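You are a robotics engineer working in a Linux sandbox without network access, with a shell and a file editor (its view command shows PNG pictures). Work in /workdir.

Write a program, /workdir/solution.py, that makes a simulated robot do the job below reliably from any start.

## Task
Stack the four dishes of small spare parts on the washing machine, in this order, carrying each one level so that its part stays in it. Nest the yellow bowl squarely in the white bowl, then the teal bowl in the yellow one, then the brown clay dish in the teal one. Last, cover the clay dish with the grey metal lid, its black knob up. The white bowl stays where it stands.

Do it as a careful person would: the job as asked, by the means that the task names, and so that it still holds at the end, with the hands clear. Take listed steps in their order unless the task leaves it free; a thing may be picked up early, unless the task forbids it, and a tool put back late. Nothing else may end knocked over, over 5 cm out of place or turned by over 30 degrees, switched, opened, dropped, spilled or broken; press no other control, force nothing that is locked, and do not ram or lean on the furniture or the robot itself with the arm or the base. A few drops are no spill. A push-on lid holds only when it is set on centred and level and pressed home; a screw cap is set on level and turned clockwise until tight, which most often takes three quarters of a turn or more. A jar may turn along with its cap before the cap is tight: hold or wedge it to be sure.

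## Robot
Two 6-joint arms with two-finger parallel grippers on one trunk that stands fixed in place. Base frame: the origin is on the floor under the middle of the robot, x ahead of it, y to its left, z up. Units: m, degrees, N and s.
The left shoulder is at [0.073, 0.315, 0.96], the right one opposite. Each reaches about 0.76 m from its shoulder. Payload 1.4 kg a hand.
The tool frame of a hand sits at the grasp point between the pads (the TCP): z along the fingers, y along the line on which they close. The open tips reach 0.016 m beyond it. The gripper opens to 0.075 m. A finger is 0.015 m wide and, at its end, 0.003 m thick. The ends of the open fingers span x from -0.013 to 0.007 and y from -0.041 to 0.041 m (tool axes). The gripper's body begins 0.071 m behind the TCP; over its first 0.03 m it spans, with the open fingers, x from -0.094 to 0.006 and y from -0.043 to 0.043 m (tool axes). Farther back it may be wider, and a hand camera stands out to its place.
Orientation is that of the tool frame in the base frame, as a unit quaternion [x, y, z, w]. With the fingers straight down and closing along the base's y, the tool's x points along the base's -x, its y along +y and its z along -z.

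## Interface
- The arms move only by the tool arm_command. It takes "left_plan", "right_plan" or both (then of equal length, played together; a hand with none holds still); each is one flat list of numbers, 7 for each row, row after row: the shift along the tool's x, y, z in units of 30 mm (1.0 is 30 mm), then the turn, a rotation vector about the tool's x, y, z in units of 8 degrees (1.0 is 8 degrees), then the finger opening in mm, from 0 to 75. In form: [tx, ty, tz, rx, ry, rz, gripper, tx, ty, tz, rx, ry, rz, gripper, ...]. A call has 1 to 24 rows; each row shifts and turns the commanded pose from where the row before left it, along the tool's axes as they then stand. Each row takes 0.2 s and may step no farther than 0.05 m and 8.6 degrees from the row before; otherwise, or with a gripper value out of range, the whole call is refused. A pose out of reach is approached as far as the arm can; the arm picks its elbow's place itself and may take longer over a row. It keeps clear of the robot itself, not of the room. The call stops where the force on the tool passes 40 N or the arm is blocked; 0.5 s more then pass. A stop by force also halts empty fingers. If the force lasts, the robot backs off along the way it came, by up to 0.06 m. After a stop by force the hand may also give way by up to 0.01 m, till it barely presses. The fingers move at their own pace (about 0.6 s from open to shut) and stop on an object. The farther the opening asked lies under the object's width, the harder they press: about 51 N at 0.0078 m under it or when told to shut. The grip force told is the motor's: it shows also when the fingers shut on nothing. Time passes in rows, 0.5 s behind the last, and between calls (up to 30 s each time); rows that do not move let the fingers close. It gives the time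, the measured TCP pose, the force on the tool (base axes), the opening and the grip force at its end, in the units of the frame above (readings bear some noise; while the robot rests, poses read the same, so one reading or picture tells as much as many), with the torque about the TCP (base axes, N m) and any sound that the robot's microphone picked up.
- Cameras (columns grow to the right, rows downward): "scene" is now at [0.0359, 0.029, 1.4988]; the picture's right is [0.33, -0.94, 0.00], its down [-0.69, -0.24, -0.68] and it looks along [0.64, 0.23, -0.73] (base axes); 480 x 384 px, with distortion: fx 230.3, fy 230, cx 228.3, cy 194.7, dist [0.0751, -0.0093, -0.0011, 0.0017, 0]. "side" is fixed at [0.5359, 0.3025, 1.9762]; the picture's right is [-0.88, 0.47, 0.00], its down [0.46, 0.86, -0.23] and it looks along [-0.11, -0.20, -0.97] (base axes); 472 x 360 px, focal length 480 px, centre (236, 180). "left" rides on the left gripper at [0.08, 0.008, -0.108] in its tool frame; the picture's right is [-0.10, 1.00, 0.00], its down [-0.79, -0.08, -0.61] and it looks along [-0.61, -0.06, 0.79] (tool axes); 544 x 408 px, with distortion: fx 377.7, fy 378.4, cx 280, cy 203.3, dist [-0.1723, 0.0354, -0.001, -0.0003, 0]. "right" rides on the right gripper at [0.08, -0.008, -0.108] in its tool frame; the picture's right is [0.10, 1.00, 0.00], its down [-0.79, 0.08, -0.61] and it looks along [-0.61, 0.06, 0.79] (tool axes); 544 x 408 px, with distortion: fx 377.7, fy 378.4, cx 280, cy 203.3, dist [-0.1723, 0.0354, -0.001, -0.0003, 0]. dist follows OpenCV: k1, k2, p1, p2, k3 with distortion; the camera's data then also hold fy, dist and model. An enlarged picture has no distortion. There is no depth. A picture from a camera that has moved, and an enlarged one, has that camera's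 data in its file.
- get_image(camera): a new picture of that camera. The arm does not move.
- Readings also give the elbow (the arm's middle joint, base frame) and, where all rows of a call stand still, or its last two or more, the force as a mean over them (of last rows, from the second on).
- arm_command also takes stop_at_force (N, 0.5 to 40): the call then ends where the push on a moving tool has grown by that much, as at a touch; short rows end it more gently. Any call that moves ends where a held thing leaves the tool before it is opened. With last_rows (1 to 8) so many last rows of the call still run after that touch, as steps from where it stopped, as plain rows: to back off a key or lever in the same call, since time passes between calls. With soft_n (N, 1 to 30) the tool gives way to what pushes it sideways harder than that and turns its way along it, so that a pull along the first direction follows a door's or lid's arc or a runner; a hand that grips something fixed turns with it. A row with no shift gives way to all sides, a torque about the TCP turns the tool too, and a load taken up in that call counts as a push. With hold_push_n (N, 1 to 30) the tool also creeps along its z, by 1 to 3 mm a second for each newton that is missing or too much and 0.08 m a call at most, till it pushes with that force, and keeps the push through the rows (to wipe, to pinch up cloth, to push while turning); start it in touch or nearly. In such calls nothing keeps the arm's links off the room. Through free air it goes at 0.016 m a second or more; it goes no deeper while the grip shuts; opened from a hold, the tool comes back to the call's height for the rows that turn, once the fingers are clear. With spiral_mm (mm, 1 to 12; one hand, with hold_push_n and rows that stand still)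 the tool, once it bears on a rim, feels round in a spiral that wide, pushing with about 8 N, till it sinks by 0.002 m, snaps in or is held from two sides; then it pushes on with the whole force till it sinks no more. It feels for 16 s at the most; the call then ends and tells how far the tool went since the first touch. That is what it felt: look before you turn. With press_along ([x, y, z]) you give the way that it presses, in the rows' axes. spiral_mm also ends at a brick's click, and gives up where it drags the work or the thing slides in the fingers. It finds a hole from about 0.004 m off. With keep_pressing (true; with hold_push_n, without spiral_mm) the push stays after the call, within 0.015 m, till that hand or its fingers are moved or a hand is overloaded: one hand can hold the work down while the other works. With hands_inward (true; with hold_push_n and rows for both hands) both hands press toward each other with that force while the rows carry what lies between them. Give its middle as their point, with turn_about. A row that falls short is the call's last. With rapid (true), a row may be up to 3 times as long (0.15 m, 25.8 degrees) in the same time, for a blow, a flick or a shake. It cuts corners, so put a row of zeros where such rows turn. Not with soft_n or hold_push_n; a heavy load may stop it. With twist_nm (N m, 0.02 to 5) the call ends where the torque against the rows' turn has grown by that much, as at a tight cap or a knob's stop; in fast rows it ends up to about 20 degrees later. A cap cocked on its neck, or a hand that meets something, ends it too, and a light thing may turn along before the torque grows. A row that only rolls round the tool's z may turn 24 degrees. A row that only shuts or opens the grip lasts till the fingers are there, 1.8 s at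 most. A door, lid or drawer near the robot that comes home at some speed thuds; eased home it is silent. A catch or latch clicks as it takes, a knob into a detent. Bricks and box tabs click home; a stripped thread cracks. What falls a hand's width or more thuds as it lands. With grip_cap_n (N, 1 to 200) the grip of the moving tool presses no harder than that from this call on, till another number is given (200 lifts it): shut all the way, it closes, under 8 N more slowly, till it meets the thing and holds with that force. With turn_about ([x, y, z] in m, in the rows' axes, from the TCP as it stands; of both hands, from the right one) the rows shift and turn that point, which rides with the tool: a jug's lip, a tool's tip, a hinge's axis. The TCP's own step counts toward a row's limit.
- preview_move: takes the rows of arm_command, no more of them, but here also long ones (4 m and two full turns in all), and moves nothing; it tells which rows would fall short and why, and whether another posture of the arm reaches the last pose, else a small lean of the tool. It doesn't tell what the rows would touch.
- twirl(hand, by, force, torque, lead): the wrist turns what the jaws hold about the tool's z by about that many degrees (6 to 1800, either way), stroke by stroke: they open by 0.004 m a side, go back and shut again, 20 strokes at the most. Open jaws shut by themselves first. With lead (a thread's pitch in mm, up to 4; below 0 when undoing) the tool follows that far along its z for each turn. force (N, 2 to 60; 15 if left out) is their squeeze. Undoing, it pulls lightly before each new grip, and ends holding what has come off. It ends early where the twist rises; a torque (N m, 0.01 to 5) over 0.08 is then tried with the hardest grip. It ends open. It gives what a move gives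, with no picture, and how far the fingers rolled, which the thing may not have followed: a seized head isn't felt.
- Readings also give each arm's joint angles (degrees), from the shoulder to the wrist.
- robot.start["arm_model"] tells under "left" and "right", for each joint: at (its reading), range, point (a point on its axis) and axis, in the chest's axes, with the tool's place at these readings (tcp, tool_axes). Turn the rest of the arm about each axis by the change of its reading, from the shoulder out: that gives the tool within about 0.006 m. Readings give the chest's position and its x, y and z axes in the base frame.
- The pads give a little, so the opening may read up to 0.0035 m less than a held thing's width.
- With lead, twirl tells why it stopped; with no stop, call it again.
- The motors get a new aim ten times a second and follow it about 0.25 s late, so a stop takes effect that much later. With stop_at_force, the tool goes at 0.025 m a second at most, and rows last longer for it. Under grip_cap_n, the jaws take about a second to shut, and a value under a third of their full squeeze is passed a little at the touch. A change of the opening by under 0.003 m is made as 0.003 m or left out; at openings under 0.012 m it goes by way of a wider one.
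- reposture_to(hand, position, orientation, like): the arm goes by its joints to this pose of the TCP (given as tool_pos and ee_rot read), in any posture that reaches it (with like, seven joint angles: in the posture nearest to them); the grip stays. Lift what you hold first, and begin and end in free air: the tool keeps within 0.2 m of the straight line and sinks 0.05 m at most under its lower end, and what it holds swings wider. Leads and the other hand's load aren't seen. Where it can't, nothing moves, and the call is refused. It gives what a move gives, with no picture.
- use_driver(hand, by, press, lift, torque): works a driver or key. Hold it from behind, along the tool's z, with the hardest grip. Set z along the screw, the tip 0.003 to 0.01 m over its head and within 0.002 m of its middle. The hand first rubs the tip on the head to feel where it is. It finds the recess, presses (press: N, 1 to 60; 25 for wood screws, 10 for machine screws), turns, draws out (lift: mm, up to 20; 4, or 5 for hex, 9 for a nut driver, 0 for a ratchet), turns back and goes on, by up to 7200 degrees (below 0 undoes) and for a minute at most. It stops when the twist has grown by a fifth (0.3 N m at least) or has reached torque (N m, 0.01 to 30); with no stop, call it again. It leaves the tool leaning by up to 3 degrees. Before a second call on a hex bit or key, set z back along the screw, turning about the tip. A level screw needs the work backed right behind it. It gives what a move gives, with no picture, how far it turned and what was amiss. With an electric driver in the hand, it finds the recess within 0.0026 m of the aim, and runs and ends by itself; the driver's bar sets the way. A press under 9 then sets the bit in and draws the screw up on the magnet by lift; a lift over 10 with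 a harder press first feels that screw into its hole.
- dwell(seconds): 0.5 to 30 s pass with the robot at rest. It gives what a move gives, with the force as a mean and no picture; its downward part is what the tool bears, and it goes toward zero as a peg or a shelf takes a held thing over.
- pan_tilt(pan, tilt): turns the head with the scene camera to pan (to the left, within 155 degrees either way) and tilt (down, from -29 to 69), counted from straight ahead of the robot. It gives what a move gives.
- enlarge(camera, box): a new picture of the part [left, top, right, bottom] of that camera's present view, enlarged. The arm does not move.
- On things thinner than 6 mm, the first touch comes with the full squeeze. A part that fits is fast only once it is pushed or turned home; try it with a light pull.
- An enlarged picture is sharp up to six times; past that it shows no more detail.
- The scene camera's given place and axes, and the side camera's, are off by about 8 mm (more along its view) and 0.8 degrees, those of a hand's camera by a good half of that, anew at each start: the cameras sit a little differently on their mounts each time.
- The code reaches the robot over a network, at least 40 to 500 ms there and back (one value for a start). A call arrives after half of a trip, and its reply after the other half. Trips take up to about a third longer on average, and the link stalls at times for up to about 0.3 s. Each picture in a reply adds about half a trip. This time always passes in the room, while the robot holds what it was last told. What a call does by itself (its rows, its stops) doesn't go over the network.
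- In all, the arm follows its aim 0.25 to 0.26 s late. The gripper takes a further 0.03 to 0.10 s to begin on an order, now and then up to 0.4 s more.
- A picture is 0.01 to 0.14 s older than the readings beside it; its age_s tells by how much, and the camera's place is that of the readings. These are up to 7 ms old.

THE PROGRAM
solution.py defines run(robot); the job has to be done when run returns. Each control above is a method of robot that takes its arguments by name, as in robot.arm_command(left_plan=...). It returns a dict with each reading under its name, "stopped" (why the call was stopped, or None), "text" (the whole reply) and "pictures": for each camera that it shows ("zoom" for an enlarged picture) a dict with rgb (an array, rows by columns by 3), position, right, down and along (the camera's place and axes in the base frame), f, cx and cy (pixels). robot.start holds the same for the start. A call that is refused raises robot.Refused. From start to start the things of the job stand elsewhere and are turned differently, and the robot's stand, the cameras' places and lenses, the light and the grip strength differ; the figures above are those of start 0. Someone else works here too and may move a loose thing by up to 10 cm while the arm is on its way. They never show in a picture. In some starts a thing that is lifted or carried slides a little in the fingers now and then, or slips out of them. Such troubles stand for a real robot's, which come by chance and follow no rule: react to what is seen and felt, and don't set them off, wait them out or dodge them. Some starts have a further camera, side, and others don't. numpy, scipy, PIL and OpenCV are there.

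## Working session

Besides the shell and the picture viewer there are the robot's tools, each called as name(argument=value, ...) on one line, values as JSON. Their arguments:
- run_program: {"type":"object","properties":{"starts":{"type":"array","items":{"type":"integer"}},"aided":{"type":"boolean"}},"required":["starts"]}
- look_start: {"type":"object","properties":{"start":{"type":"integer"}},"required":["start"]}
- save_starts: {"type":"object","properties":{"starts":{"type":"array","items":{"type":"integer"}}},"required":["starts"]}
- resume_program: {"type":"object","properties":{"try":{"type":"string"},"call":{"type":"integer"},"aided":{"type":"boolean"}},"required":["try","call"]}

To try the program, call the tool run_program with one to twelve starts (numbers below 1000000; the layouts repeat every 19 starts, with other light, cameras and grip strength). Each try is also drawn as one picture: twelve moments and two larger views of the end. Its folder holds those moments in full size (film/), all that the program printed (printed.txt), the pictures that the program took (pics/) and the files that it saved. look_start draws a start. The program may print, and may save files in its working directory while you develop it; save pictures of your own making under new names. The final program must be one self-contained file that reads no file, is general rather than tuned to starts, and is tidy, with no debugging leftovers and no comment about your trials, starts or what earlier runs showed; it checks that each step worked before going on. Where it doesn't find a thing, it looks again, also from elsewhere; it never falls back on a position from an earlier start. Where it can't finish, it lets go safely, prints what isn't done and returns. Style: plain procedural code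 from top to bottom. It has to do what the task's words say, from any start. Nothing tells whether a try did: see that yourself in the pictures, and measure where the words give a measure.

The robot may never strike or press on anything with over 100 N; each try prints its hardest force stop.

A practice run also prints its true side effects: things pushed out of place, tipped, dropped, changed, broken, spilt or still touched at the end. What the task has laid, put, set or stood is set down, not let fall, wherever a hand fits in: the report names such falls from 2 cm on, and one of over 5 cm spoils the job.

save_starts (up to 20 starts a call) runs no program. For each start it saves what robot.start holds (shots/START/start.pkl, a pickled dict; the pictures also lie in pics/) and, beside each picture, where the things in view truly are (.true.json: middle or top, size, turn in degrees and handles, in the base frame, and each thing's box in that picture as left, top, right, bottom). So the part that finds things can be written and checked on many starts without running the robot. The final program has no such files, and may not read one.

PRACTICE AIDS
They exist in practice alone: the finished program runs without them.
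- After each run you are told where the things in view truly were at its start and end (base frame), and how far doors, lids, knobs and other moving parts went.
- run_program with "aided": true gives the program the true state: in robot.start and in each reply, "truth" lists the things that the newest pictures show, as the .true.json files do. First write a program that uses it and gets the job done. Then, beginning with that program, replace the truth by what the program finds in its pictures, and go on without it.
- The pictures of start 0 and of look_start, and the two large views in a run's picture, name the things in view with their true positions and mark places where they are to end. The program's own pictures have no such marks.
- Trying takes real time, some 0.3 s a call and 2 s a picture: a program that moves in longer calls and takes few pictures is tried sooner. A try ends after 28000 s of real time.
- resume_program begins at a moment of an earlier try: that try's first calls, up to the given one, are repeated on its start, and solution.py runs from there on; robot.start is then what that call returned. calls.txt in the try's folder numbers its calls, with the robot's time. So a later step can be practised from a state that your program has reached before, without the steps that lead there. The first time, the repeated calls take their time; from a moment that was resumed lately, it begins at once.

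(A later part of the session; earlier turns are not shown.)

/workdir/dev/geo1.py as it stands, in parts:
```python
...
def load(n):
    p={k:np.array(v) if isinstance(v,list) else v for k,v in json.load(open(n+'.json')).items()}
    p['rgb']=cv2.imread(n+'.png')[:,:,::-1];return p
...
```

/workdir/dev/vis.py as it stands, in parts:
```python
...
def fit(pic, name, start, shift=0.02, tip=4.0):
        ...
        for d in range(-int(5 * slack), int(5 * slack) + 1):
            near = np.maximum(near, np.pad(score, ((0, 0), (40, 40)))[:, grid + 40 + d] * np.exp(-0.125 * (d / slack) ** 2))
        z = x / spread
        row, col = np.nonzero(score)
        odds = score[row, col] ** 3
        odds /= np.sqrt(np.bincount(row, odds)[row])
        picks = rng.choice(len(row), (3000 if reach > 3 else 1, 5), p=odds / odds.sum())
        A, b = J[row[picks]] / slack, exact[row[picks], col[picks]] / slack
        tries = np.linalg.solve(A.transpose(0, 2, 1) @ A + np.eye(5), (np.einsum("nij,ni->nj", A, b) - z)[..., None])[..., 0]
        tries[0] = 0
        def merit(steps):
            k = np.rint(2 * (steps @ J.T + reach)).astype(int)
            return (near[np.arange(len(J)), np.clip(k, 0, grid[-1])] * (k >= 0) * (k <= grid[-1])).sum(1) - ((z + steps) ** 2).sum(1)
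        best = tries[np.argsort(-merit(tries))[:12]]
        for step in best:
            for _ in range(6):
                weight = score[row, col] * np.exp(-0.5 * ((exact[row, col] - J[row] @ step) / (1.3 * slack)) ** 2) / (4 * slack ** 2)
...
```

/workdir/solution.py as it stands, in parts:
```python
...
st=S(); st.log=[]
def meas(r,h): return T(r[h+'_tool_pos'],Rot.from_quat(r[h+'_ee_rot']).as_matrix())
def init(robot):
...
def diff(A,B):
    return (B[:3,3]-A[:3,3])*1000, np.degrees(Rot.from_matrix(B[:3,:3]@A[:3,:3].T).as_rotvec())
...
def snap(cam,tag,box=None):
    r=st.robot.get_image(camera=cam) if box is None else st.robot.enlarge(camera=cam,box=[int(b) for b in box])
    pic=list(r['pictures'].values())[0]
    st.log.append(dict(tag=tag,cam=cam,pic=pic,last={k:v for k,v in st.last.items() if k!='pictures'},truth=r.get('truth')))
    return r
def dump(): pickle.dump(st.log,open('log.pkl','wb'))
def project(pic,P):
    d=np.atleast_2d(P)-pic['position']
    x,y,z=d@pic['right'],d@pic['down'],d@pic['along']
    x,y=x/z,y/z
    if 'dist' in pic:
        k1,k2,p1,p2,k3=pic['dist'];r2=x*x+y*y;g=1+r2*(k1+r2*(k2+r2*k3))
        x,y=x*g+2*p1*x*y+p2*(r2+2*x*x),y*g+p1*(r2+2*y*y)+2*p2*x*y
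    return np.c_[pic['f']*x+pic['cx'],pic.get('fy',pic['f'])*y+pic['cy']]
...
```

```bash
cd /workdir; cat > dev/main.py <<'E'
"""Stack the dishes of spare parts on the washing machine and cover them with the lid.

Poses are 4 x 4 matrices in the base frame. A dish's frame has its origin in the middle of
its foot and z up its axis.
"""
import math
from types import SimpleNamespace

import cv2
import numpy as np
from scipy.spatial.transform import Rotation

# ---------------------------------------------------------------------------- the job

ORDER = ["white", "yellow", "teal", "clay", "lid"]
WORDS = {"white": "white bowl", "yellow": "yellow bowl", "teal": "teal bowl", "clay": "clay dish", "lid": "lid"}
WORKTOP = 0.85


def bowl_parts(radius, tint):
    wall = [(radius * r, 0.066 * z) for r, z in ((0.45, 0), (0.78, 0.2), (0.95, 0.6), (1, 1))]
    lip = [(radius + 0.0026, 0.0645), (radius + 0.0026, 0.0665), (radius + 0.001, 0.068)]
    return [(wall, tint), (lip, tint)]


# Each thing is made of convex round parts: a profile of (radius, height) and a colour.
PARTS = {
    "white": bowl_parts(0.074, None),
    "yellow": bowl_parts(0.070, "yellow"),
    "teal": bowl_parts(0.070, "teal"),
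    "clay": [([(0.033, 0), (0.054, 0.011), (0.066, 0.032), (0.0696, 0.056)], "clay")],
    "lid": [([(0.083, 0.006), (0.045, 0.019), (0.007, 0.021)], None),
            ([(0.007, 0.021), (0.007, 0.032)], "black"),
            ([(0.007, 0.032), (0.0165, 0.036), (0.0165, 0.044), (0.014, 0.046)], "black")],
}
CIRCLES = {"clay": [(0.0657, 0.056), (0.0696, 0.056)]}
RIM = {"white": (0.0766, 0.066), "yellow": (0.0726, 0.066), "teal": (0.0726, 0.066), "clay": (0.0696, 0.056),
       "lid": (0.083, 0.006), "fingers": (0, 0)}
SEAT = {"yellow": 0.013, "teal": 0.030, "clay": 0.038, "lid": 0.052}  # foot over the foot of the dish below
BITE = {"yellow": 0.014, "teal": 0.020, "clay": 0.020}  # finger tips under the rim
WALL_LEAN = 7.5
KNOB_HEIGHT = 0.042

# ---------------------------------------------------------------------------- the robot

HANDS = {"left": 1, "right": -1}
UPPER_ARM, FOREARM, FOREARM_CRANK = 0.264, math.hypot(0.245, 0.06), math.atan2(0.06, 0.245)
# The edges of one open finger that the hand's camera sees, in the tool frame.
FINGER = np.array([(-0.031, 0.0375, -0.016), (-0.007, 0.0375, 0.0155), (0.005, 0.0375, 0.016),
                   (0.0057, 0.0398, 0.015), (0.006, 0.0446, -0.012), (0.006, 0.0526, -0.031)])
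# Balls (x, y, z, radius) round the camera, its stalk, the gripper's body and the fingers.
BODY = np.array([(0.08, 0.004, -0.108, 0.016), (0.08, -0.004, -0.108, 0.016), (0.045, 0, -0.125, 0.008),
                 (-0.005, 0.07, -0.085, 0.012), (-0.005, -0.07, -0.085, 0.012), (-0.044, 0, -0.14, 0.04),
                 (-0.044, 0, -0.24, 0.05)])
FINGERS = np.array([(0, side * y, z, 0.008) for side in (1, -1) for y, z in ((0.03, 0.008), (0.036, -0.02), (0.045, -0.055))])

state = SimpleNamespace()


class Setback(Exception):
    """A step did not work; the text says how."""


# ---------------------------------------------------------------------------- geometry

def turn(axis, degrees):
    c, s = math.cos(math.radians(degrees)), math.sin(math.radians(degrees))
    return np.array({"x": [[1, 0, 0], [0, c, -s], [0, s, c]], "y": [[c, 0, s], [0, 1, 0], [-s, 0, c]],
                     "z": [[c, -s, 0], [s, c, 0], [0, 0, 1]]}[axis], float)


def pose(position, rotation=np.eye(3)):
    M = np.eye(4)
    M[:3, :3], M[:3, 3] = rotation, position
    return M


def apply(M, points):
    return np.asarray(points) @ M[:3, :3].T + M[:3, 3]


def shifted(M, by):
    return pose(M[:3, 3] + by, M[:3, :3])


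def backed(M, distance):
    return shifted(M, -distance * M[:3, 2])


def spin(vector):
    return Rotation.from_rotvec(vector).as_matrix()


def gap(A, B):
    """The shift and the rotation vector, in base axes, that lead from A to B."""
    return B[:3, 3] - A[:3, 3], Rotation.from_matrix(B[:3, :3] @ A[:3, :3].T).as_rotvec()


def blend(A, B, share):
    shift, rotation = gap(A, B)
    return pose(A[:3, 3] + share * shift, spin(share * rotation) @ A[:3, :3])


def rim_middle(name, M):
    return apply(M, (0, 0, RIM[name][1]))


def tipped(M, other=np.eye(4)):
    """Degrees between the axes of two dishes, or between a dish's axis and the vertical."""
    return math.degrees(math.acos(np.clip(M[:3, 2] @ other[:3, 2], -1, 1)))


def upright_to(axis):
    """The smallest rotation that takes the vertical to this axis."""
    side = np.cross([0, 0, 1], axis)
    return spin(side / np.sinc(math.acos(np.clip(axis[2], -0.999, 1)) / math.pi))


def shoulder(hand):
    return np.array([0.06, 0.3 * HANDS[hand], 0.96])


def heading(hand, position):
    x, y = position[:2] - shoulder(hand)[:2]
    return math.degrees(math.atan2(y, x))


def tool_pose(hand, q):
    M = pose(shoulder(hand), turn("z", q[0])) @ pose((0.02, 0, 0), turn("y", q[1]))
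    M = M @ pose((0, 0, UPPER_ARM), turn("y", q[2] - 90)) @ pose((0.245, 0, 0.06), turn("y", q[3]))
    return M @ pose((0.074, 0, 0), turn("z", q[4]) @ turn("x", q[5])) @ pose((0.1663, 0, -0.044), turn("y", 90))


def joints(hand, M):
    """Joint angles for a tool pose, and how much reach is to spare (below zero where it can't be had)."""
    wrist = apply(M, (-0.044, 0, -0.1663)) - shoulder(hand)
    swing = math.degrees(math.atan2(wrist[1], wrist[0]))
    A = turn("z", -swing) @ M[:3, :3]
    yaw, pitch = math.degrees(math.asin(np.clip(A[1, 2], -1, 1))), math.atan2(-A[2, 2], A[0, 2])
    B = (turn("y", math.degrees(pitch)) @ turn("z", yaw)).T @ A
    out, up = math.hypot(wrist[0], wrist[1]) - 0.02 - 0.074 * math.cos(pitch), wrist[2] + 0.074 * math.sin(pitch)
    span = math.hypot(out, up)
    bend = math.acos(np.clip((span ** 2 - UPPER_ARM ** 2 - FOREARM ** 2) / (2 * UPPER_ARM * FOREARM), -1, 1))
    lift = math.atan2(out, up) - math.atan2(FOREARM * math.sin(bend), UPPER_ARM + FOREARM * math.cos(bend))
    elbow = bend + FOREARM_CRANK
    q = np.array([swing, math.degrees(lift), math.degrees(elbow), 90 + math.degrees(pitch - lift - elbow), yaw,
                  math.degrees(math.atan2(B[2, 1], B[1, 1]))])
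    to_stop = min(172 - q[2], 87 - abs(q[3]), 87 - abs(q[4]), 116 - abs(q[5]))
    return q, min(UPPER_ARM + FOREARM - span, 0.003 * to_stop)


# ---------------------------------------------------------------------------- fitting outlines to pictures

RING = np.radians(np.arange(0, 360, 3.0))


def circle(radius, height, angles=RING):
    return np.c_[radius * np.cos(angles), radius * np.sin(angles), np.full(len(angles), height)]


def pixels(pic, points, lens=True):
    d = points - pic["position"]
    depth = np.maximum(d @ pic["along"], 0.01)
    x, y = d @ pic["right"] / depth, d @ pic["down"] / depth
    if lens and "dist" in pic:
        k1, k2, p1, p2, k3 = pic["dist"]
        r2 = np.minimum(x * x + y * y, 2.0)
        g = 1 + r2 * (k1 + r2 * (k2 + r2 * k3))
        x, y = x * g + 2 * p1 * x * y + p2 * (r2 + 2 * x * x), y * g + p1 * (r2 + 2 * y * y) + 2 * p2 * x * y
    return np.stack([pic["f"] * x + pic["cx"], pic.get("fy", pic["f"]) * y + pic["cy"]], -1)


def in_view(pic, uv):
    height, width = pic["rgb"].shape[:2]
    return (uv[..., 0] > 4) & (uv[..., 1] > 4) & (uv[..., 0] < width - 5) & (uv[..., 1] < height - 5)


def colours_at(pic, uv):
    if "soft" not in pic:
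        pic["soft"] = cv2.GaussianBlur(pic["rgb"].astype(np.float32), (0, 0), 0.8)
    uv = uv.astype(np.float32)
    return cv2.remap(pic["soft"], uv[..., 0], uv[..., 1], cv2.INTER_LINEAR, borderMode=cv2.BORDER_REPLICATE)


def tinted(tint, rgb):
    """How well colours match a tint, from 0 to 1; for black, a measure of darkness."""
    r, g, b = rgb[..., 0], rgb[..., 1], rgb[..., 2]
    top = rgb.max(-1) + 12
    if tint == "yellow":
        return np.clip(((g - b) / top - 0.2) / 0.15, 0, 1) * (r > 0.9 * g)
    if tint == "teal":
        return np.clip(((np.minimum(g, 1.2 * b) - r) / top - 0.15) / 0.15, 0, 1)
    if tint == "clay":
        return np.clip(((r - np.maximum(g, b)) / top - 0.12) / 0.15, 0, 1) * ((g - b) / top < 0.25)
    return 2.5 * np.log(150 / np.minimum(top, 150))


def finger_edges():
    edges = []
    for side in (1, -1):
        corners = FINGER * [1, side, 1]
        for a, b, count in zip(corners, corners[1:], (14, 8, 3, 12, 14)):
            points = a + np.outer((np.arange(count) + 0.5) / count, b - a)
            edges.append((points, points + 0.01 * side * (b - a), "black"))
    return edges


def dish_edges(pic, name, M):
    hulls = []
    for profile, tint in PARTS[name]:
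        cloud = np.concatenate([circle(r, z) for r, z in profile])
        uv = pixels(pic, apply(M, cloud), lens=False).astype(np.float32)
        ring = cv2.convexHull(uv, returnPoints=False)[:, 0]
        ring = np.r_[ring, ring[0]]
        hulls.append((cloud[ring], uv[ring], np.r_[0, np.cumsum(np.linalg.norm(np.diff(uv[ring], axis=0), axis=1))], tint))
    step = max(hull[2][-1] for hull in hulls) / 200
    edges = [(circle(r, z), circle(r, z, RING + 0.01), None) for r, z in CIRCLES.get(name, ())]
    for cloud, _, way, tint in hulls:
        at = np.arange(0, way[-1], step / 2 if tint == "black" else step)
        points, ahead = (np.stack([np.interp(s, way, c, period=way[-1]) for c in cloud.T], 1) for s in (at, at + 0.5))
        flat = pixels(pic, apply(M, points), lens=False).tolist()
        free = np.ones(len(at), bool)
        for other, border, _, other_tint in hulls:
            if other is not cloud and other_tint in (tint, "black"):
                free &= [cv2.pointPolygonTest(border, uv, True) < -0.3 for uv in flat]
        edges.append((points[free], ahead[free], tint))
    return edges


def outline(pic, name, M):
    """Points of a thing's outline in its own frame, their outward normals in the picture and their tints."""
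    edges = finger_edges() if name == "fingers" else dish_edges(pic, name, M)
    points, ahead = (np.concatenate([edge[k] for edge in edges]) for k in (0, 1))
    along = pixels(pic, apply(M, ahead)) - pixels(pic, apply(M, points))
    normals = np.c_[along[:, 1], -along[:, 0]] / np.maximum(np.linalg.norm(along, axis=1), 1e-9)[:, None]
    return points, normals, np.array([edge[2] for edge in edges for _ in edge[0]], object)


def edge_table(pic, uv, normals, tints, reach, depth):
    """The edges within reach of each outline point, by half pixels: their scores and their exact offsets."""
    deep = int(np.clip(2 * depth, 6, 30))
    offsets = np.arange(-2 * reach - deep, 2 * reach + 7) / 2
    at = uv[:, None] + offsets[None, :, None] * normals[:, None]
    along = np.c_[-normals[:, 1], normals[:, 0]][:, None]
    rgb = sum(colours_at(pic, at + side * along) for side in (-1.5, 0, 1.5)) / 3
    k = np.arange(deep, len(offsets) - 6)
    slope = np.linalg.norm(rgb[:, k + 1] - rgb[:, k - 1], axis=2)
    score = slope / (slope + 6) * in_view(pic, at[:, k])
    for tint in set(tints) - {None}:
        has = tinted(tint, rgb[tints == tint])
        within = has[:, k - 6] if tint == "black" else np.maximum(has[:, k - 6], has[:, k - deep])
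        score[tints == tint] *= 0.15 + 0.85 * np.clip(within - has[:, k + 6], 0, 1)
    before, after = np.roll(slope, 1, 1), np.roll(slope, -1, 1)
    peak = (slope >= before) & (slope > after) & (slope > 2)
    peak[:, [0, -1]] = False
    return score * peak, offsets[k] + peak * 0.25 * (before - after) / np.minimum(before - 2 * slope + after, -1e-3)


def best_step(J, score, exact, reach, z, rng):
    """The change of pose that lays most outline points on edges. J gives their motion; z is the change so far."""
    slack = max(0.6, reach / 12)
    last, wide = score.shape[1] - 1, int(5 * slack)
    padded = np.pad(score, ((0, 0), (wide, wide)))
    near = np.max([padded[:, d:d + last + 1] * math.exp(-0.125 * ((d - wide) / slack) ** 2) for d in range(2 * wide + 1)], 0)

    def merit(steps):
        k = np.clip(np.rint(2 * (steps @ J.T + reach)).astype(int), 0, last)
        return (near[np.arange(len(J)), k] * (k > 0) * (k < last)).sum(1) - ((z + steps) ** 2).sum(1)

    row, column = np.nonzero(score)
    rows, offsets, scores = J[row], exact[row, column], score[row, column]
    odds = scores ** 3 / np.sqrt(np.bincount(row, scores ** 3)[row])
    picks = rng.choice(len(row), (3000 if reach > 3 else 1, 5), p=odds / odds.sum())
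    A, b = rows[picks] / slack, offsets[picks] / slack
    tries = np.linalg.solve(A.transpose(0, 2, 1) @ A + np.eye(5), (np.einsum("nij,ni->nj", A, b) - z)[..., None])[..., 0]
    tries[0] = 0
    best = tries[np.argsort(-merit(tries))[:12]]
    for step in best:
        for _ in range(6):
            weight = scores * np.exp(-0.5 * ((offsets - rows @ step) / (1.3 * slack)) ** 2) / (4 * slack ** 2)
            step[:] = np.linalg.solve((rows.T * weight) @ rows + np.eye(5), rows.T @ (weight * offsets) - z)
    return best[merit(best).argmax()]


def fit(pic, name, guess, shift, tip):
    """Fit a thing's outline, about `shift` metres and `tip` degrees from a guess.

    Gives the pose, the share of the outline in view that lies on edges, and the doubt of the position in metres.
    """
    rng = np.random.default_rng(0)
    spread = np.r_[np.ones(3) * shift, np.radians([tip, tip])]
    pivot = rim_middle(name, guess)

    def moved(z):
        R = spin(np.r_[z[3:] * spread[3:], 0])
        return pose(pivot + z[:3] * spread[:3] + R @ (guess[:3, 3] - pivot), R @ guess[:3, :3])

    scale = pic["f"] / max((pivot - pic["position"]) @ pic["along"], 0.08)
    widest, z = int(np.clip(2.5 * np.max(shift) * scale, 8, 90)), np.zeros(5)
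    for reach in (widest, max(widest // 2, 8), max(widest // 4, 8), 7, 3):
        points, normals, tints = outline(pic, name, moved(z))
        uv = pixels(pic, apply(moved(z), points))
        J = np.stack([((pixels(pic, apply(moved(z + 0.01 * e), points)) - uv) * normals).sum(1) / 0.01 for e in np.eye(5)], 1)
        score, exact = edge_table(pic, uv, normals, tints, reach, 0.006 * scale)
        pic["dbg"] = uv, 0 * uv[:, 0]  #DBG
        if np.count_nonzero(score) < 20:
            return guess, 0.0, np.inf
        step = best_step(J, score, exact, reach, z, rng)
        z = z + step
    hit = (score * (abs(exact - (J @ step)[:, None]) < 1.2)).max(1)
    doubt = np.sqrt(np.diag(np.linalg.inv((J.T * hit) @ J / 4 + np.eye(5)))) * spread
    pic["dbg"] = uv, hit  #DBG
    dbg_fit(pic, name, guess, shift, tip, moved(z), hit.sum() / max(in_view(pic, uv).sum(), 60), np.linalg.norm(doubt[:3]))  #DBG
    return moved(z), hit.sum() / max(in_view(pic, uv).sum(), 60), np.linalg.norm(doubt[:3])


def colour_share(pic, name, M):
    """How much of a thing, as far as it is in view, has its own colour."""
    if name == "lid":
        points = np.concatenate([circle(r, 0.045, RING[::6]) for r in (0.004, 0.008, 0.012)])
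    else:
        points = np.concatenate([circle(r, z, RING[::4]) for r, z in ((0.06, 0.05), (0.048, 0.05), (0.03, 0.05))])
    uv = pixels(pic, apply(M, points))
    rgb = colours_at(pic, uv[None])[0][in_view(pic, uv)]
    if len(rgb) < 10:
        return 0.0
    if name == "white":
        return np.mean((rgb.max(1) > 60) & (rgb.min(1) > 0.6 * rgb.max(1)))
    return np.mean(tinted("black" if name == "lid" else name, rgb) > (1 if name == "lid" else 0.3))


def likely_places(pic, name):
    """Where on the worktop a rim of this size and colour shows, the best place first."""
    radius, height = RIM[name]
    cell = 0.0025
    x, y = np.meshgrid(np.arange(0.2, 1.05, cell), np.arange(-0.6, 0.7, cell), indexing="ij")

    def plan_view(z):
        uv = pixels(pic, np.stack([x, y, np.full(x.shape, WORKTOP + z)], -1))
        return colours_at(pic, uv), in_view(pic, uv)

    def mean_under(image, kernel):
        return cv2.filter2D(image.astype(np.float32), -1, (kernel / kernel.sum()).astype(np.float32))

    top, seen = plan_view(height)
    gx, gy = (cv2.Sobel(top, cv2.CV_32F, *order) / 8 for order in ((0, 1), (1, 0)))
    norm = seen / ((gx * gx + gy * gy).sum(2) + 30)
    u, v = np.meshgrid(*[np.arange(-40, 41) * cell] * 2, indexing="ij")
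    r, angle = np.hypot(u, v), np.arctan2(v, u)
    ring = np.exp(-0.5 * ((r - radius + 0.001) / 0.002) ** 2).astype(np.float32)
    score = sum(cv2.filter2D((part.sum(2) * norm).astype(np.float32), -1, (ring * wave / ring.sum()).astype(np.float32))
                for part, wave in ((gx * gx - gy * gy, np.cos(2 * angle)), (2 * gx * gy, np.sin(2 * angle))))
    plain = (top.max(2) > 60) & (top.min(2) > 0.6 * top.max(2))
    if name == "lid":
        knob = tinted("black", plan_view(KNOB_HEIGHT)[0]) > 1
        score *= mean_under(plain, r < radius) * mean_under(knob, r < 0.013)
    else:
        score *= mean_under(plain if name == "white" else tinted(name, top), r < radius - 0.005)
    places = []
    for _ in range(4):
        i, j = np.unravel_index(score.argmax(), score.shape)
        if score[i, j] > 0.03:
            places.append(pose((x[i, j], y[i, j], WORKTOP)))
        score[np.hypot(x - x[i, j], y - y[i, j]) < 0.04] = 0
    return places


# ---------------------------------------------------------------------------- looking

def head_picture(middle=None, half=0.105):
    """An enlarged picture from the head: of the room round a point, or of the whole worktop."""
    head = state.head
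    height, width = head["rgb"].shape[:2]
    if middle is None:
        uv = pixels(head, np.array([(x, y, WORKTOP) for x in (0.33, 0.9) for y in (-0.42, 0.52)]))
        low, high = uv.min(0), uv.max(0)
    else:
        size = half * head["f"] / ((middle - head["position"]) @ head["along"]) * np.array([1.25, 1])
        low, high = pixels(head, middle) - size, pixels(head, middle) + size
    low = np.clip(low, 0, (width - 30, height - 30))
    high = np.clip(high, low + 24, (width, height))
    reply = state.robot.enlarge(camera="scene", box=[int(v) for v in (*low, *high)])
    dbg_pic(reply, "scene")  #DBG
    return reply["pictures"]["zoom"]


def hand_picture(hand):
    reply = state.robot.get_image(camera=hand)
    dbg_pic(reply, hand)  #DBG
    pic = dict(reply["pictures"][hand])
    pic["position"] = pic["position"] - reading(hand)[:3, :3] @ state.mount.get(hand, np.zeros(3))
    return pic


def calibrate(hand):
    """Find where the hand's camera truly sits, from the place of the open fingers in its picture."""
    if hand not in state.mount:
        tool = reading(hand)
        seen, match, _ = fit(hand_picture(hand), "fingers", tool, 0.005, 0.01)
        if match > 0.6:
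            state.mount[hand] = tool[:3, :3].T @ (seen[:3, 3] - tool[:3, 3])


def head_look(name, guess, shift=0.012, tip=2.0, least=0.4):
    """A thing's pose as the head sees it, near a guess; None if it isn't there."""
    pic = head_picture(apply(guess, (0, 0, 0.035)))
    seen, match, _ = fit(pic, name, guess, shift, tip)
    return seen if match > least * (0.8 if name == "clay" else 1) and colour_share(pic, name, seen) > 0.35 else None


def search(name, overview):
    for guess in likely_places(overview, name):
        seen = head_look(name, guess, 0.015, 1.0, 0.5)
        if seen is not None:
            return seen
    return None


# ---------------------------------------------------------------------------- moving

def reading(hand):
    return pose(state.reply[hand + "_tool_pos"], Rotation.from_quat(state.reply[hand + "_ee_rot"]).as_matrix())


def follow(hand, poses, openings=None):
    """Send the tool through these poses, one a row."""
    openings = openings or [state.opening[hand]] * len(poses)
    for first in range(0, len(poses), 24):
        plan = []
        for goal, opening in zip(poses[first:first + 24], openings[first:first + 24]):
            step = np.linalg.inv(state.aim[hand]) @ goal
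            plan += [*step[:3, 3] / 0.03, *Rotation.from_matrix(step[:3, :3]).as_rotvec(degrees=True) / 8, opening]
            state.aim[hand], state.opening[hand] = goal, opening
        state.reply = state.robot.arm_command(**{hand + "_plan": [float(v) for v in plan]})
        dbg_move(hand)  #DBG
        if state.reply["stopped"] or "out of reach" in state.reply["text"]:
            state.aim[hand] = reading(hand)
        if state.reply["stopped"]:
            raise Setback(f"the {hand} arm was stopped: {state.reply['stopped']}")


def eased(path, pace):
    """Poses along path(0..1) that start and end gently and lie at most `pace` metres apart."""
    probes = [path(s) for s in np.linspace(0, 1, 21)]
    longest = max(max(np.linalg.norm(shift), 0.25 * np.linalg.norm(rotation)) for shift, rotation in map(gap, probes, probes[1:]))
    count = max(2, math.ceil(20 * longest * 1.6 / pace))
    return [path(0.5 - 0.5 * math.cos(math.pi * k / count)) for k in range(1, count + 1)]


def move(hand, goal, pace=0.02):
    start = state.aim[hand]
    follow(hand, eased(lambda s: blend(start, goal, s), pace))


def swing(hand, goal):
    """Go to a pose joint by joint, so that the whole way is within reach."""
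    a, b = joints(hand, state.aim[hand])[0], joints(hand, goal)[0]
    follow(hand, eased(lambda s: tool_pose(hand, a + s * (b - a)), 0.034))


def steer(hand, goal, pace=0.015, within=0.0015, tries=5):
    """Bring the tool's reading to a pose, making up for sag and friction."""
    for _ in range(tries):
        shift, rotation = gap(reading(hand), goal)
        if np.linalg.norm(shift) < within and np.linalg.norm(rotation) < 8 * within:
            break
        aim = pose(state.aim[hand][:3, 3] + shift, spin(rotation) @ state.aim[hand][:3, :3])
        lead = np.linalg.norm(gap(goal, aim)[0])
        move(hand, blend(goal, aim, min(1, 0.018 / max(lead, 1e-6))), pace)


def set_fingers(hand, *openings):
    follow(hand, [state.aim[hand]] * len(openings), list(openings))


def park(hand):
    if state.parked.get(hand):
        return
    q = joints(hand, state.aim[hand])[0]
    rest = tool_pose(hand, (35 * HANDS[hand], 0, 80, 55, 0, 0))
    if state.aim[hand][2, 3] > 0.96 and abs(q[0] - 35 * HANDS[hand]) > 25:
        swing(hand, tool_pose(hand, (q[0], -10, 90, 45, 0, 0)))
    swing(hand, rest)
    set_fingers(hand, 75)
    state.parked[hand] = True


# ---------------------------------------------------------------------------- planning

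def grip_in_dish(name, side, tilt):
    """The tool in the frame of a dish that it holds by the knob, or by the wall on the dish's +x side."""
    lean = 0 if name == "lid" else WALL_LEAN
    R = turn("y", lean) @ turn("z", -90 * side) @ turn("y", 180 - tilt)
    if name == "lid":
        return pose((0, 0, KNOB_HEIGHT), R)
    bite = BITE[name]
    corner = (0.068 - bite * math.tan(math.radians(lean)), -side * bite * math.tan(math.radians(tilt)) / 2, RIM[name][1] - bite)
    return pose(corner - R @ (0.007, 0, 0.016), R)


def facing(hand, M, bearing):
    """A dish's pose, turned about its axis so that its +x side lies at this bearing from the arm's heading."""
    return pose(M[:3, 3], upright_to(M[:3, 2]) @ turn("z", heading(hand, M[:3, 3]) + bearing))


def clearance(tool, balls, names):
    """The least distance of balls on the tool from the worktop and from the named things."""
    points = apply(tool, balls[:, :3])
    least = points[:, 2] - state.worktop - 0.008
    for name in names:
        foot = state.where[name][:3, 3]
        away = np.linalg.norm(points[:, :2] - foot[:2], axis=1)
        solids = ((0.083, 0.012), (0.055, 0.021), (0.017, 0.046)) if name == "lid" else ((RIM[name][0], RIM[name][1] + 0.002),)
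        for radius, height in solids:
            beside, over = away - radius, points[:, 2] - foot[2] - height
            least = np.minimum(least, np.where((beside > 0) & (over > 0), np.hypot(beside, over), np.maximum(beside, over)))
    return (least - balls[:, 3]).min()


def strain(hand, tools, balls, names):
    """A cost that grows as poses come near the end of the arm's reach or near other things."""
    spare = min(joints(hand, tool)[1] for tool in tools)
    room = min(clearance(tool, balls, names) for tool in tools)
    return (max(0, 0.03 - spare) / 0.01) ** 2 + (max(0, 0.022 - room) / 0.006) ** 2 + 100 * (spare < 0) + 100 * (room < 0.003)


def choose_grip(name, goal, over):
    """The hand, grip and bearings that best serve both to pick a thing up and to bring it by way of `over` to `goal`."""
    others = [other for other in state.where if other != name]
    best = None
    for hand in HANDS:
        for side in (1, -1):
            bearings = [side * b for b in (range(60, 121, 15) if name == "lid" else range(110, 161, 10))]
            for tilt in range(35, 66, 5):
                grip = grip_in_dish(name, side, tilt)
                picks, places = [], []
                for bearing in bearings:
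                    tool = facing(hand, state.where[name], bearing) @ grip
                    bias = abs(abs(bearing) - (90 if name == "lid" else 125)) / 60
                    tools = (backed(tool, 0.09), backed(tool, 0.045), tool, shifted(tool, (0, 0, 0.02)))
                    picks.append((bias + strain(hand, tools, np.r_[BODY, FINGERS], others), bearing))
                    tools = [facing(hand, M, bearing) @ grip for M in (over, goal)]
                    places.append((bias + strain(hand, tools + [backed(tools[1], 0.05)], BODY, others), bearing))
                cost = min(picks)[0] + min(places)[0] + abs(tilt - 42) / 12 + 1.5 * (side != HANDS[hand])
                if best is None or cost < best.cost:
                    best = SimpleNamespace(cost=cost, hand=hand, grip=grip, pick=min(picks)[1], place=min(places)[1], tilt=tilt)
    print("plan", name, best.hand, best.pick, best.place, best.tilt, round(best.cost, 1))  #DBG
    return best


def within_reach(hand, tool, spare=0.012):
    """The pose, drawn in toward the shoulder as far as the arm needs."""
    inward = -turn("z", heading(hand, tool[:3, 3]))[:, 0]
    for pull in np.arange(0, 0.12, 0.005):
        if joints(hand, shifted(tool, pull * inward))[1] >= spare:
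            return shifted(tool, pull * inward)
    return tool


# ---------------------------------------------------------------------------- the steps

def pick_up(name, plan):
    """Close in on a thing by the hand's camera and grip it. Gives its pose in the tool frame."""
    hand, seen = plan.hand, state.where[name]
    state.parked[hand] = False
    view = backed(facing(hand, seen, plan.pick) @ plan.grip, 0.10)
    q = joints(hand, view)[0]
    swing(hand, tool_pose(hand, (q[0], -10, 90, 45, 0, 0)))
    swing(hand, within_reach(hand, shifted(view, (0, 0, 0.06))))
    move(hand, view)
    calibrate(hand)
    for distance, shift, tip in ((0.045, 0.015, 4), (0, 0.005, 2), (0, 0.003, 1)):
        pic = hand_picture(hand)
        seen, match, _ = fit(pic, name, seen, shift, tip)
        if match < 0.3 or colour_share(pic, name, seen) < 0.3:
            raise Setback("it is no longer where it was")
        if not distance and name != "lid" and state.opening[hand] > 45:
            set_fingers(hand, 45)
        steer(hand, backed(facing(hand, seen, plan.pick) @ plan.grip, distance))
    dbg_truth("before close", name, hand)  #DBG
    set_fingers(hand, 36, 28, 20, 14, 0, 0)
    dbg_truth("closed", name, hand)  #DBG
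    hold = np.linalg.inv(reading(hand)) @ facing(hand, seen, plan.pick)
    steer(hand, within_reach(hand, shifted(reading(hand), (0, 0, 0.025)), 0.004), 0.008, tries=1)
    pic = hand_picture(hand)
    seen, match, _ = fit(pic, name, reading(hand) @ hold, 0.004, 4)
    dbg_truth("lifted", name, hand)  #DBG
    return hold


def carry_to(name, hand, hold, goal, pace, within=0.002, tries=3):
    """Bring the held thing to a pose of the head's picture; `state.drift` relates that picture to the arm's readings."""
    shift, rotation = state.drift
    R = rotation.T @ goal[:3, :3]
    dish = pose(rim_middle(name, goal) - shift - R[:, 2] * RIM[name][1], R)
    steer(hand, within_reach(hand, dish @ np.linalg.inv(hold), 0.001), pace, within, tries)


def watch(name, hand, hold, shift, tip):
    """See from the head where the held thing is."""
    felt = reading(hand) @ hold
    R = state.drift[1] @ felt[:3, :3]
    guess = pose(rim_middle(name, felt) + state.drift[0] - R[:, 2] * RIM[name][1], R)
    seen = head_look(name, guess, shift, tip, 0.25)
    if seen is None:
        raise Setback("the head doesn't see it in the hand")
    state.drift = rim_middle(name, seen) - rim_middle(name, felt), upright_to(seen[:3, 2]) @ upright_to(felt[:3, 2]).T
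    return seen


def put_on(name, below):
    base = state.where[below]
    seat = pose(base[:3, 3] + (0, 0, SEAT[name]))
    over = pose(rim_middle(below, base) + (0, 0, 0.016))
    plan = choose_grip(name, seat, over)
    hand, source = plan.hand, state.where[name]
    hold = pick_up(name, plan)
    felt = reading(hand) @ hold
    state.drift = rim_middle(name, source) + (0, 0, 0.025) - rim_middle(name, felt), upright_to(felt[:3, 2]).T
    watch(name, hand, hold, 0.008, 4)
    away = source[:3, 3] - over[:3, 3]
    away[2] = 0
    beside = shifted(over, away / np.linalg.norm(away) * 0.175)
    carry_to(name, hand, hold, facing(hand, beside, plan.pick), 0.015, tries=1)
    watch(name, hand, hold, 0.008, 3)
    dbg_truth("beside", name, hand)  #DBG
    carry_to(name, hand, hold, facing(hand, over, plan.place), 0.015)
    for goal in (over, shifted(seat, (0, 0, 0.012)), shifted(seat, (0, 0, 0.005)), seat):
        seen = watch(name, hand, hold, 0.005, 2)
        print("   held - seat", ((seen[:3, 3] - seat[:3, 3]) * 1000).round(1), np.degrees(seen[:2, 2]).round(1))  #DBG
        dbg_truth("down", name, hand)  #DBG
        carry_to(name, hand, hold, facing(hand, goal, plan.place), 0.008, 0.0015)
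    seen = watch(name, hand, hold, 0.005, 2)  #DBG
    print("   held - seat", ((seen[:3, 3] - seat[:3, 3]) * 1000).round(1), np.degrees(seen[:2, 2]).round(1))  #DBG
    dbg_truth("seated", name, hand)  #DBG
    if name == "lid":
        set_fingers(hand, 30, 36, 44, 55, 55)
    else:
        set_fingers(hand, 14, 18, 24, 24)
    dbg_truth("released", name, hand)  #DBG
    move(hand, shifted(backed(state.aim[hand], 0.045), (0, 0, 0.012)), 0.01)
    move(hand, within_reach(hand, shifted(backed(state.aim[hand], 0.06), (0, 0, 0.02))))
    park(hand)
    seen = head_look(name, seat, 0.006, 4)
    dbg_truth("clear", name, hand)  #DBG
    print("   placed - seat", ((seen[:3, 3] - seat[:3, 3]) * 1000).round(1), np.degrees(seen[:2, 2]).round(1))  #DBG
    state.where[name] = seen


def run(robot):
    state.robot, state.reply, state.head = robot, robot.start, robot.start["pictures"]["scene"]
    state.aim = {hand: reading(hand) for hand in HANDS}
    state.opening = {hand: 75 for hand in HANDS}
    state.mount, state.parked, state.where = {}, {}, {}
    for hand in HANDS:
        move(hand, shifted(state.aim[hand], (0, 0, 0.09)))
        park(hand)
        calibrate(hand)
    overview = head_picture()
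    for name in ORDER:
        state.where[name] = search(name, overview)
    state.worktop = np.median([M[2, 3] for M in state.where.values()])
    for below, name in zip(ORDER, ORDER[1:]):
        put_on(name, below)
E
cat > dev/dbg.py <<'E'


import pickle, traceback
np.set_printoptions(precision=4, suppress=True, linewidth=160)
LOG = dict(pics=[], fits=[], moves=[])
TRUE = {}
def dbg_names(things):
    out = {}
    for t in things or ():
        n = {"bowl": "white", "clay bowl": "clay", "pot lid": "lid", "coat button": "button", "tap washer": "washer", "thread reel": "reel", "hex nut": "nut"}.get(t["name"])
        if t["name"] == "plastic bowl":
            n = "plastic"
            for u in things:
                if u["name"] in ("mill bowl", "fruit bowl") and np.linalg.norm(np.subtract(u["top"], t["centre"])) < 0.0295 and abs(np.linalg.norm(np.subtract(u["top"], t["centre"])) - 0.028) < 0.0016:
                    n = "yellow" if u["name"] == "mill bowl" else "teal"
        if t["name"] == "breakfast bowl":
            out.setdefault("white", dict(centre=[t["top"][0], t["top"][1], t["top"][2] + 0.028], tilt=-1, yaw=t["yaw"]))
        if n:
            out[n] = t
    return out
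def dbg_pic(reply, cam):
    pic = list(reply["pictures"].values())[0]
    pic["n"] = len(LOG["pics"])
    state.truth = dbg_names(reply.get("truth"))
    LOG["pics"].append(dict(cam=cam, pic={k: v for k, v in pic.items() if k != "rgb"}, png=cv2.imencode(".png", pic["rgb"])[1], truth=state.truth, t=state.reply["time_s"],
                            tools={h: reading(h) for h in HANDS}))
def dbg_fit(pic, name, guess, shift, tip, M, match, doubt):
    LOG["fits"].append(dict(n=pic.get("n"), position=pic["position"], name=name, guess=guess, shift=shift, tip=tip, M=M, match=match, doubt=doubt, dbg=pic["dbg"]))
    if pic.get("n") is None or not hasattr(state, "reply"):
        return
    t = getattr(state, "truth", {}).get(name)
    err = "" if not t else " err %s" % ((apply(M, (0, 0, {"clay": 0.028, "lid": 0.023}.get(name, 0.033))) - t["centre"]) * 1000).round(0)
    print("  fit %d %s %s d %s tilt %s m %.2f c %.2f dbt %.1f%s" % (pic["n"], LOG["pics"][pic["n"]]["cam"], name, ((rim_middle(name, M) - rim_middle(name, guess)) * 1000).round(1),
          np.degrees(M[:2, 2]).round(1) if name != "fingers" else "", match, colour_share(pic, name, M) if name != "fingers" else 0, doubt * 1000, err))
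def dbg_move(hand):
    r = state.reply
    LOG["moves"].append(dict(hand=hand, aim=state.aim[hand], read=reading(hand), t=r["time_s"], force=r[hand + "_wrist_force"], width=r[hand + "_grip_width"], truth=dbg_names(r.get("truth"))))
    for k, v in r.items():
        if any(w in k for w in ("reach", "sound", "hear", "micro")) or (k == "stopped" and v):
            print("  !! t", r["time_s"], k, v)
def dbg_truth(tag, name, hand):
    r = state.reply
    t = dbg_names(r.get("truth"))
    print(" ", tag, "t", r["time_s"], "w", r[hand + "_grip_width"], r[hand + "_finger_force"], "F", r[hand + "_wrist_force"], "lag", (gap(state.aim[hand], reading(hand))[0] * 1000).round(0),
          *["| %s %s %s %s" % (n, t[n]["centre"], t[n].get("tilt"), t[n].get("yaw")) for n in (ORDER[ORDER.index(name) - 1], name) if n in t])
plain_run = run
def run(robot):
    try:
        plain_run(robot)
    except Exception:
        print(traceback.format_exc())
    pickle.dump(LOG, open("log.pkl", "wb"))
    print("." * 2600)
E
cat > dev/build.sh <<'E'
cd /workdir; cat dev/main.py dev/dbg.py > solution.py; python3 -m py_compile solution.py
E
sh dev/build.sh
cat > dev/t2.py <<'E'
exec(open('/workdir/solution.py').read())
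import json,time
for s in range(19):
    S0=pickle.load(open(f'shots/{s}/start.pkl','rb'));th=json.load(open(f'shots/{s}/pics/000_side.true.json'))['things']+json.load(open(f'shots/{s}/pics/000_scene.true.json'))['things']
    t=dbg_names(th);W=np.array(t['white']['centre'])
    tr={'white':W,'yellow':W+[-.06,.2,0],'teal':W+[.12,-.19,0],'clay':W+[.12,.18,0],'lid':np.array(t['lid']['centre'])}
    out=[]
    for n in ORDER:
        P=likely_places(S0['pictures']['scene'],n);d=[np.linalg.norm(p[:2,3]-tr[n][:2]) for p in P]
        out.append('%s %d/%d'%(n,next((i for i,x in enumerate(d) if x<.04),-1),len(P)))
    print(s,*out)
    state.where={n:pose((*tr[n][:2],.85)) for n in ORDER};state.worktop=.85
    for below,name in zip(ORDER,ORDER[1:]):
        base=state.where[below];seat=pose(base[:3,3]+(0,0,SEAT[name]));over=pose(rim_middle(below,base)+(0,0,.016))
        choose_grip(name,seat,over);state.where[name]=seat
E
time python3 dev/t2.py | paste - - - - - | sed 's/plan //g'
```

```text
0 white 1/4 yellow 0/4 teal 0/4 clay 0/4 lid 0/4	yellow left 120 120 40 0.3	teal right -130 -130 45 0.8	clay left 120 120 40 0.3	lid left 90 90 40 0.3
1 white 1/4 yellow 0/4 teal 0/4 clay 0/4 lid 0/4	yellow left 120 120 40 0.3	teal right -130 -130 40 0.4	clay left 120 120 40 0.3	lid left 90 90 45 0.3
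2 white 1/4 yellow 0/4 teal 0/4 clay 0/4 lid 0/4	yellow left 120 120 40 0.3	teal right -140 -120 60 2.8	clay left 130 120 45 0.5	lid left 90 90 50 0.7
3 white 1/4 yellow 0/4 teal 0/4 clay 0/4 lid 0/4	yellow left 120 120 40 0.3	teal right -120 -130 50 0.8	clay left 120 120 40 0.3	lid left 90 90 45 0.4
4 white 1/4 yellow 0/4 teal 0/4 clay 0/4 lid 0/4	yellow left 120 120 40 0.3	teal right -120 -130 50 0.8	clay left 120 120 40 0.3	lid left 90 90 45 0.4
5 white 1/4 yellow 0/4 teal 0/4 clay 0/4 lid 0/4	yellow left 120 120 40 0.3	teal right -130 -130 40 0.3	clay left 120 120 40 0.3	lid left 90 90 40 0.4
6 white 1/4 yellow 0/4 teal 0/4 clay 0/4 lid 0/4	yellow left 120 120 40 0.3	teal right -130 -130 40 0.3	clay left 120 120 40 0.3	lid left 90 90 40 0.3
7 white 1/4 yellow 0/4 teal 0/4 clay 0/4 lid 0/4	yellow left 120 120 40 0.3	teal right -130 -120 55 1.3	clay left 130 120 40 0.3	lid left 90 90 45 0.3
8 white 1/4 yellow 0/4 teal 0/4 clay 0/4 lid 0/4	yellow left 120 120 40 0.3	teal right -130 -130 45 0.6	clay left 120 120 40 0.3	lid left 90 90 45 0.6
9 white 1/4 yellow 0/4 teal 0/4 clay 0/4 lid 0/4	yellow left 120 130 40 0.3	teal right -120 -120 60 7.3	clay left 120 120 55 1.2	lid left 90 90 50 1.8
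10 white 0/4 yellow 0/4 teal 0/4 clay 0/4 lid 0/4	yellow left 120 120 45 0.4	teal right -130 -130 40 0.4	clay left 120 120 50 0.8	lid right -90 -90 50 0.7
11 white 1/4 yellow 0/4 teal 0/4 clay 0/4 lid 0/4	yellow left 120 120 45 0.4	teal right 140 120 60 5.6	clay left 120 120 55 1.2	lid left 90 90 55 2.8
12 white 1/4 yellow 0/4 teal 0/4 clay 0/4 lid 0/4	yellow left 120 120 40 0.3	teal right -130 -130 45 0.8	clay left 130 120 40 0.3	lid left 90 90 50 0.7
13 white 1/4 yellow 0/4 teal 0/4 clay 0/4 lid 0/4	yellow left 120 120 40 0.3	teal right -130 -130 40 0.3	clay left 120 120 40 0.3	lid left 90 90 40 0.3
14 white 1/4 yellow 0/4 teal 0/4 clay 0/4 lid 0/4	yellow left 120 120 40 0.3	teal right -110 -120 65 8.8	clay left 120 120 55 1.2	lid left 90 90 50 0.7
15 white 1/4 yellow 0/4 teal 0/4 clay 0/4 lid 0/4	yellow left 120 120 40 0.3	teal right -130 -130 45 0.4	clay left 120 120 45 0.4	lid right -90 -90 50 1.7
16 white 1/4 yellow 0/4 teal 0/4 clay 0/4 lid 0/4	yellow left 120 120 45 0.4	teal right -120 -120 55 1.6	clay left 120 120 50 1.1	lid left 90 90 55 2.8
17 white 1/4 yellow 0/4 teal 0/4 clay 0/4 lid 0/4	yellow left 120 120 40 0.3	teal right 140 120 65 15.9	clay left 120 120 55 1.2	lid left 90 90 50 0.7
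18 white 1/4 yellow 1/4 teal 0/4 clay 0/4 lid 0/4	yellow left 120 120 40 0.3	teal right -130 -130 45 0.4	clay left 120 120 40 0.3	lid left 90 90 40 0.3
real	0m17.783s
user	0m16.843s
sys	0m0.795s
```

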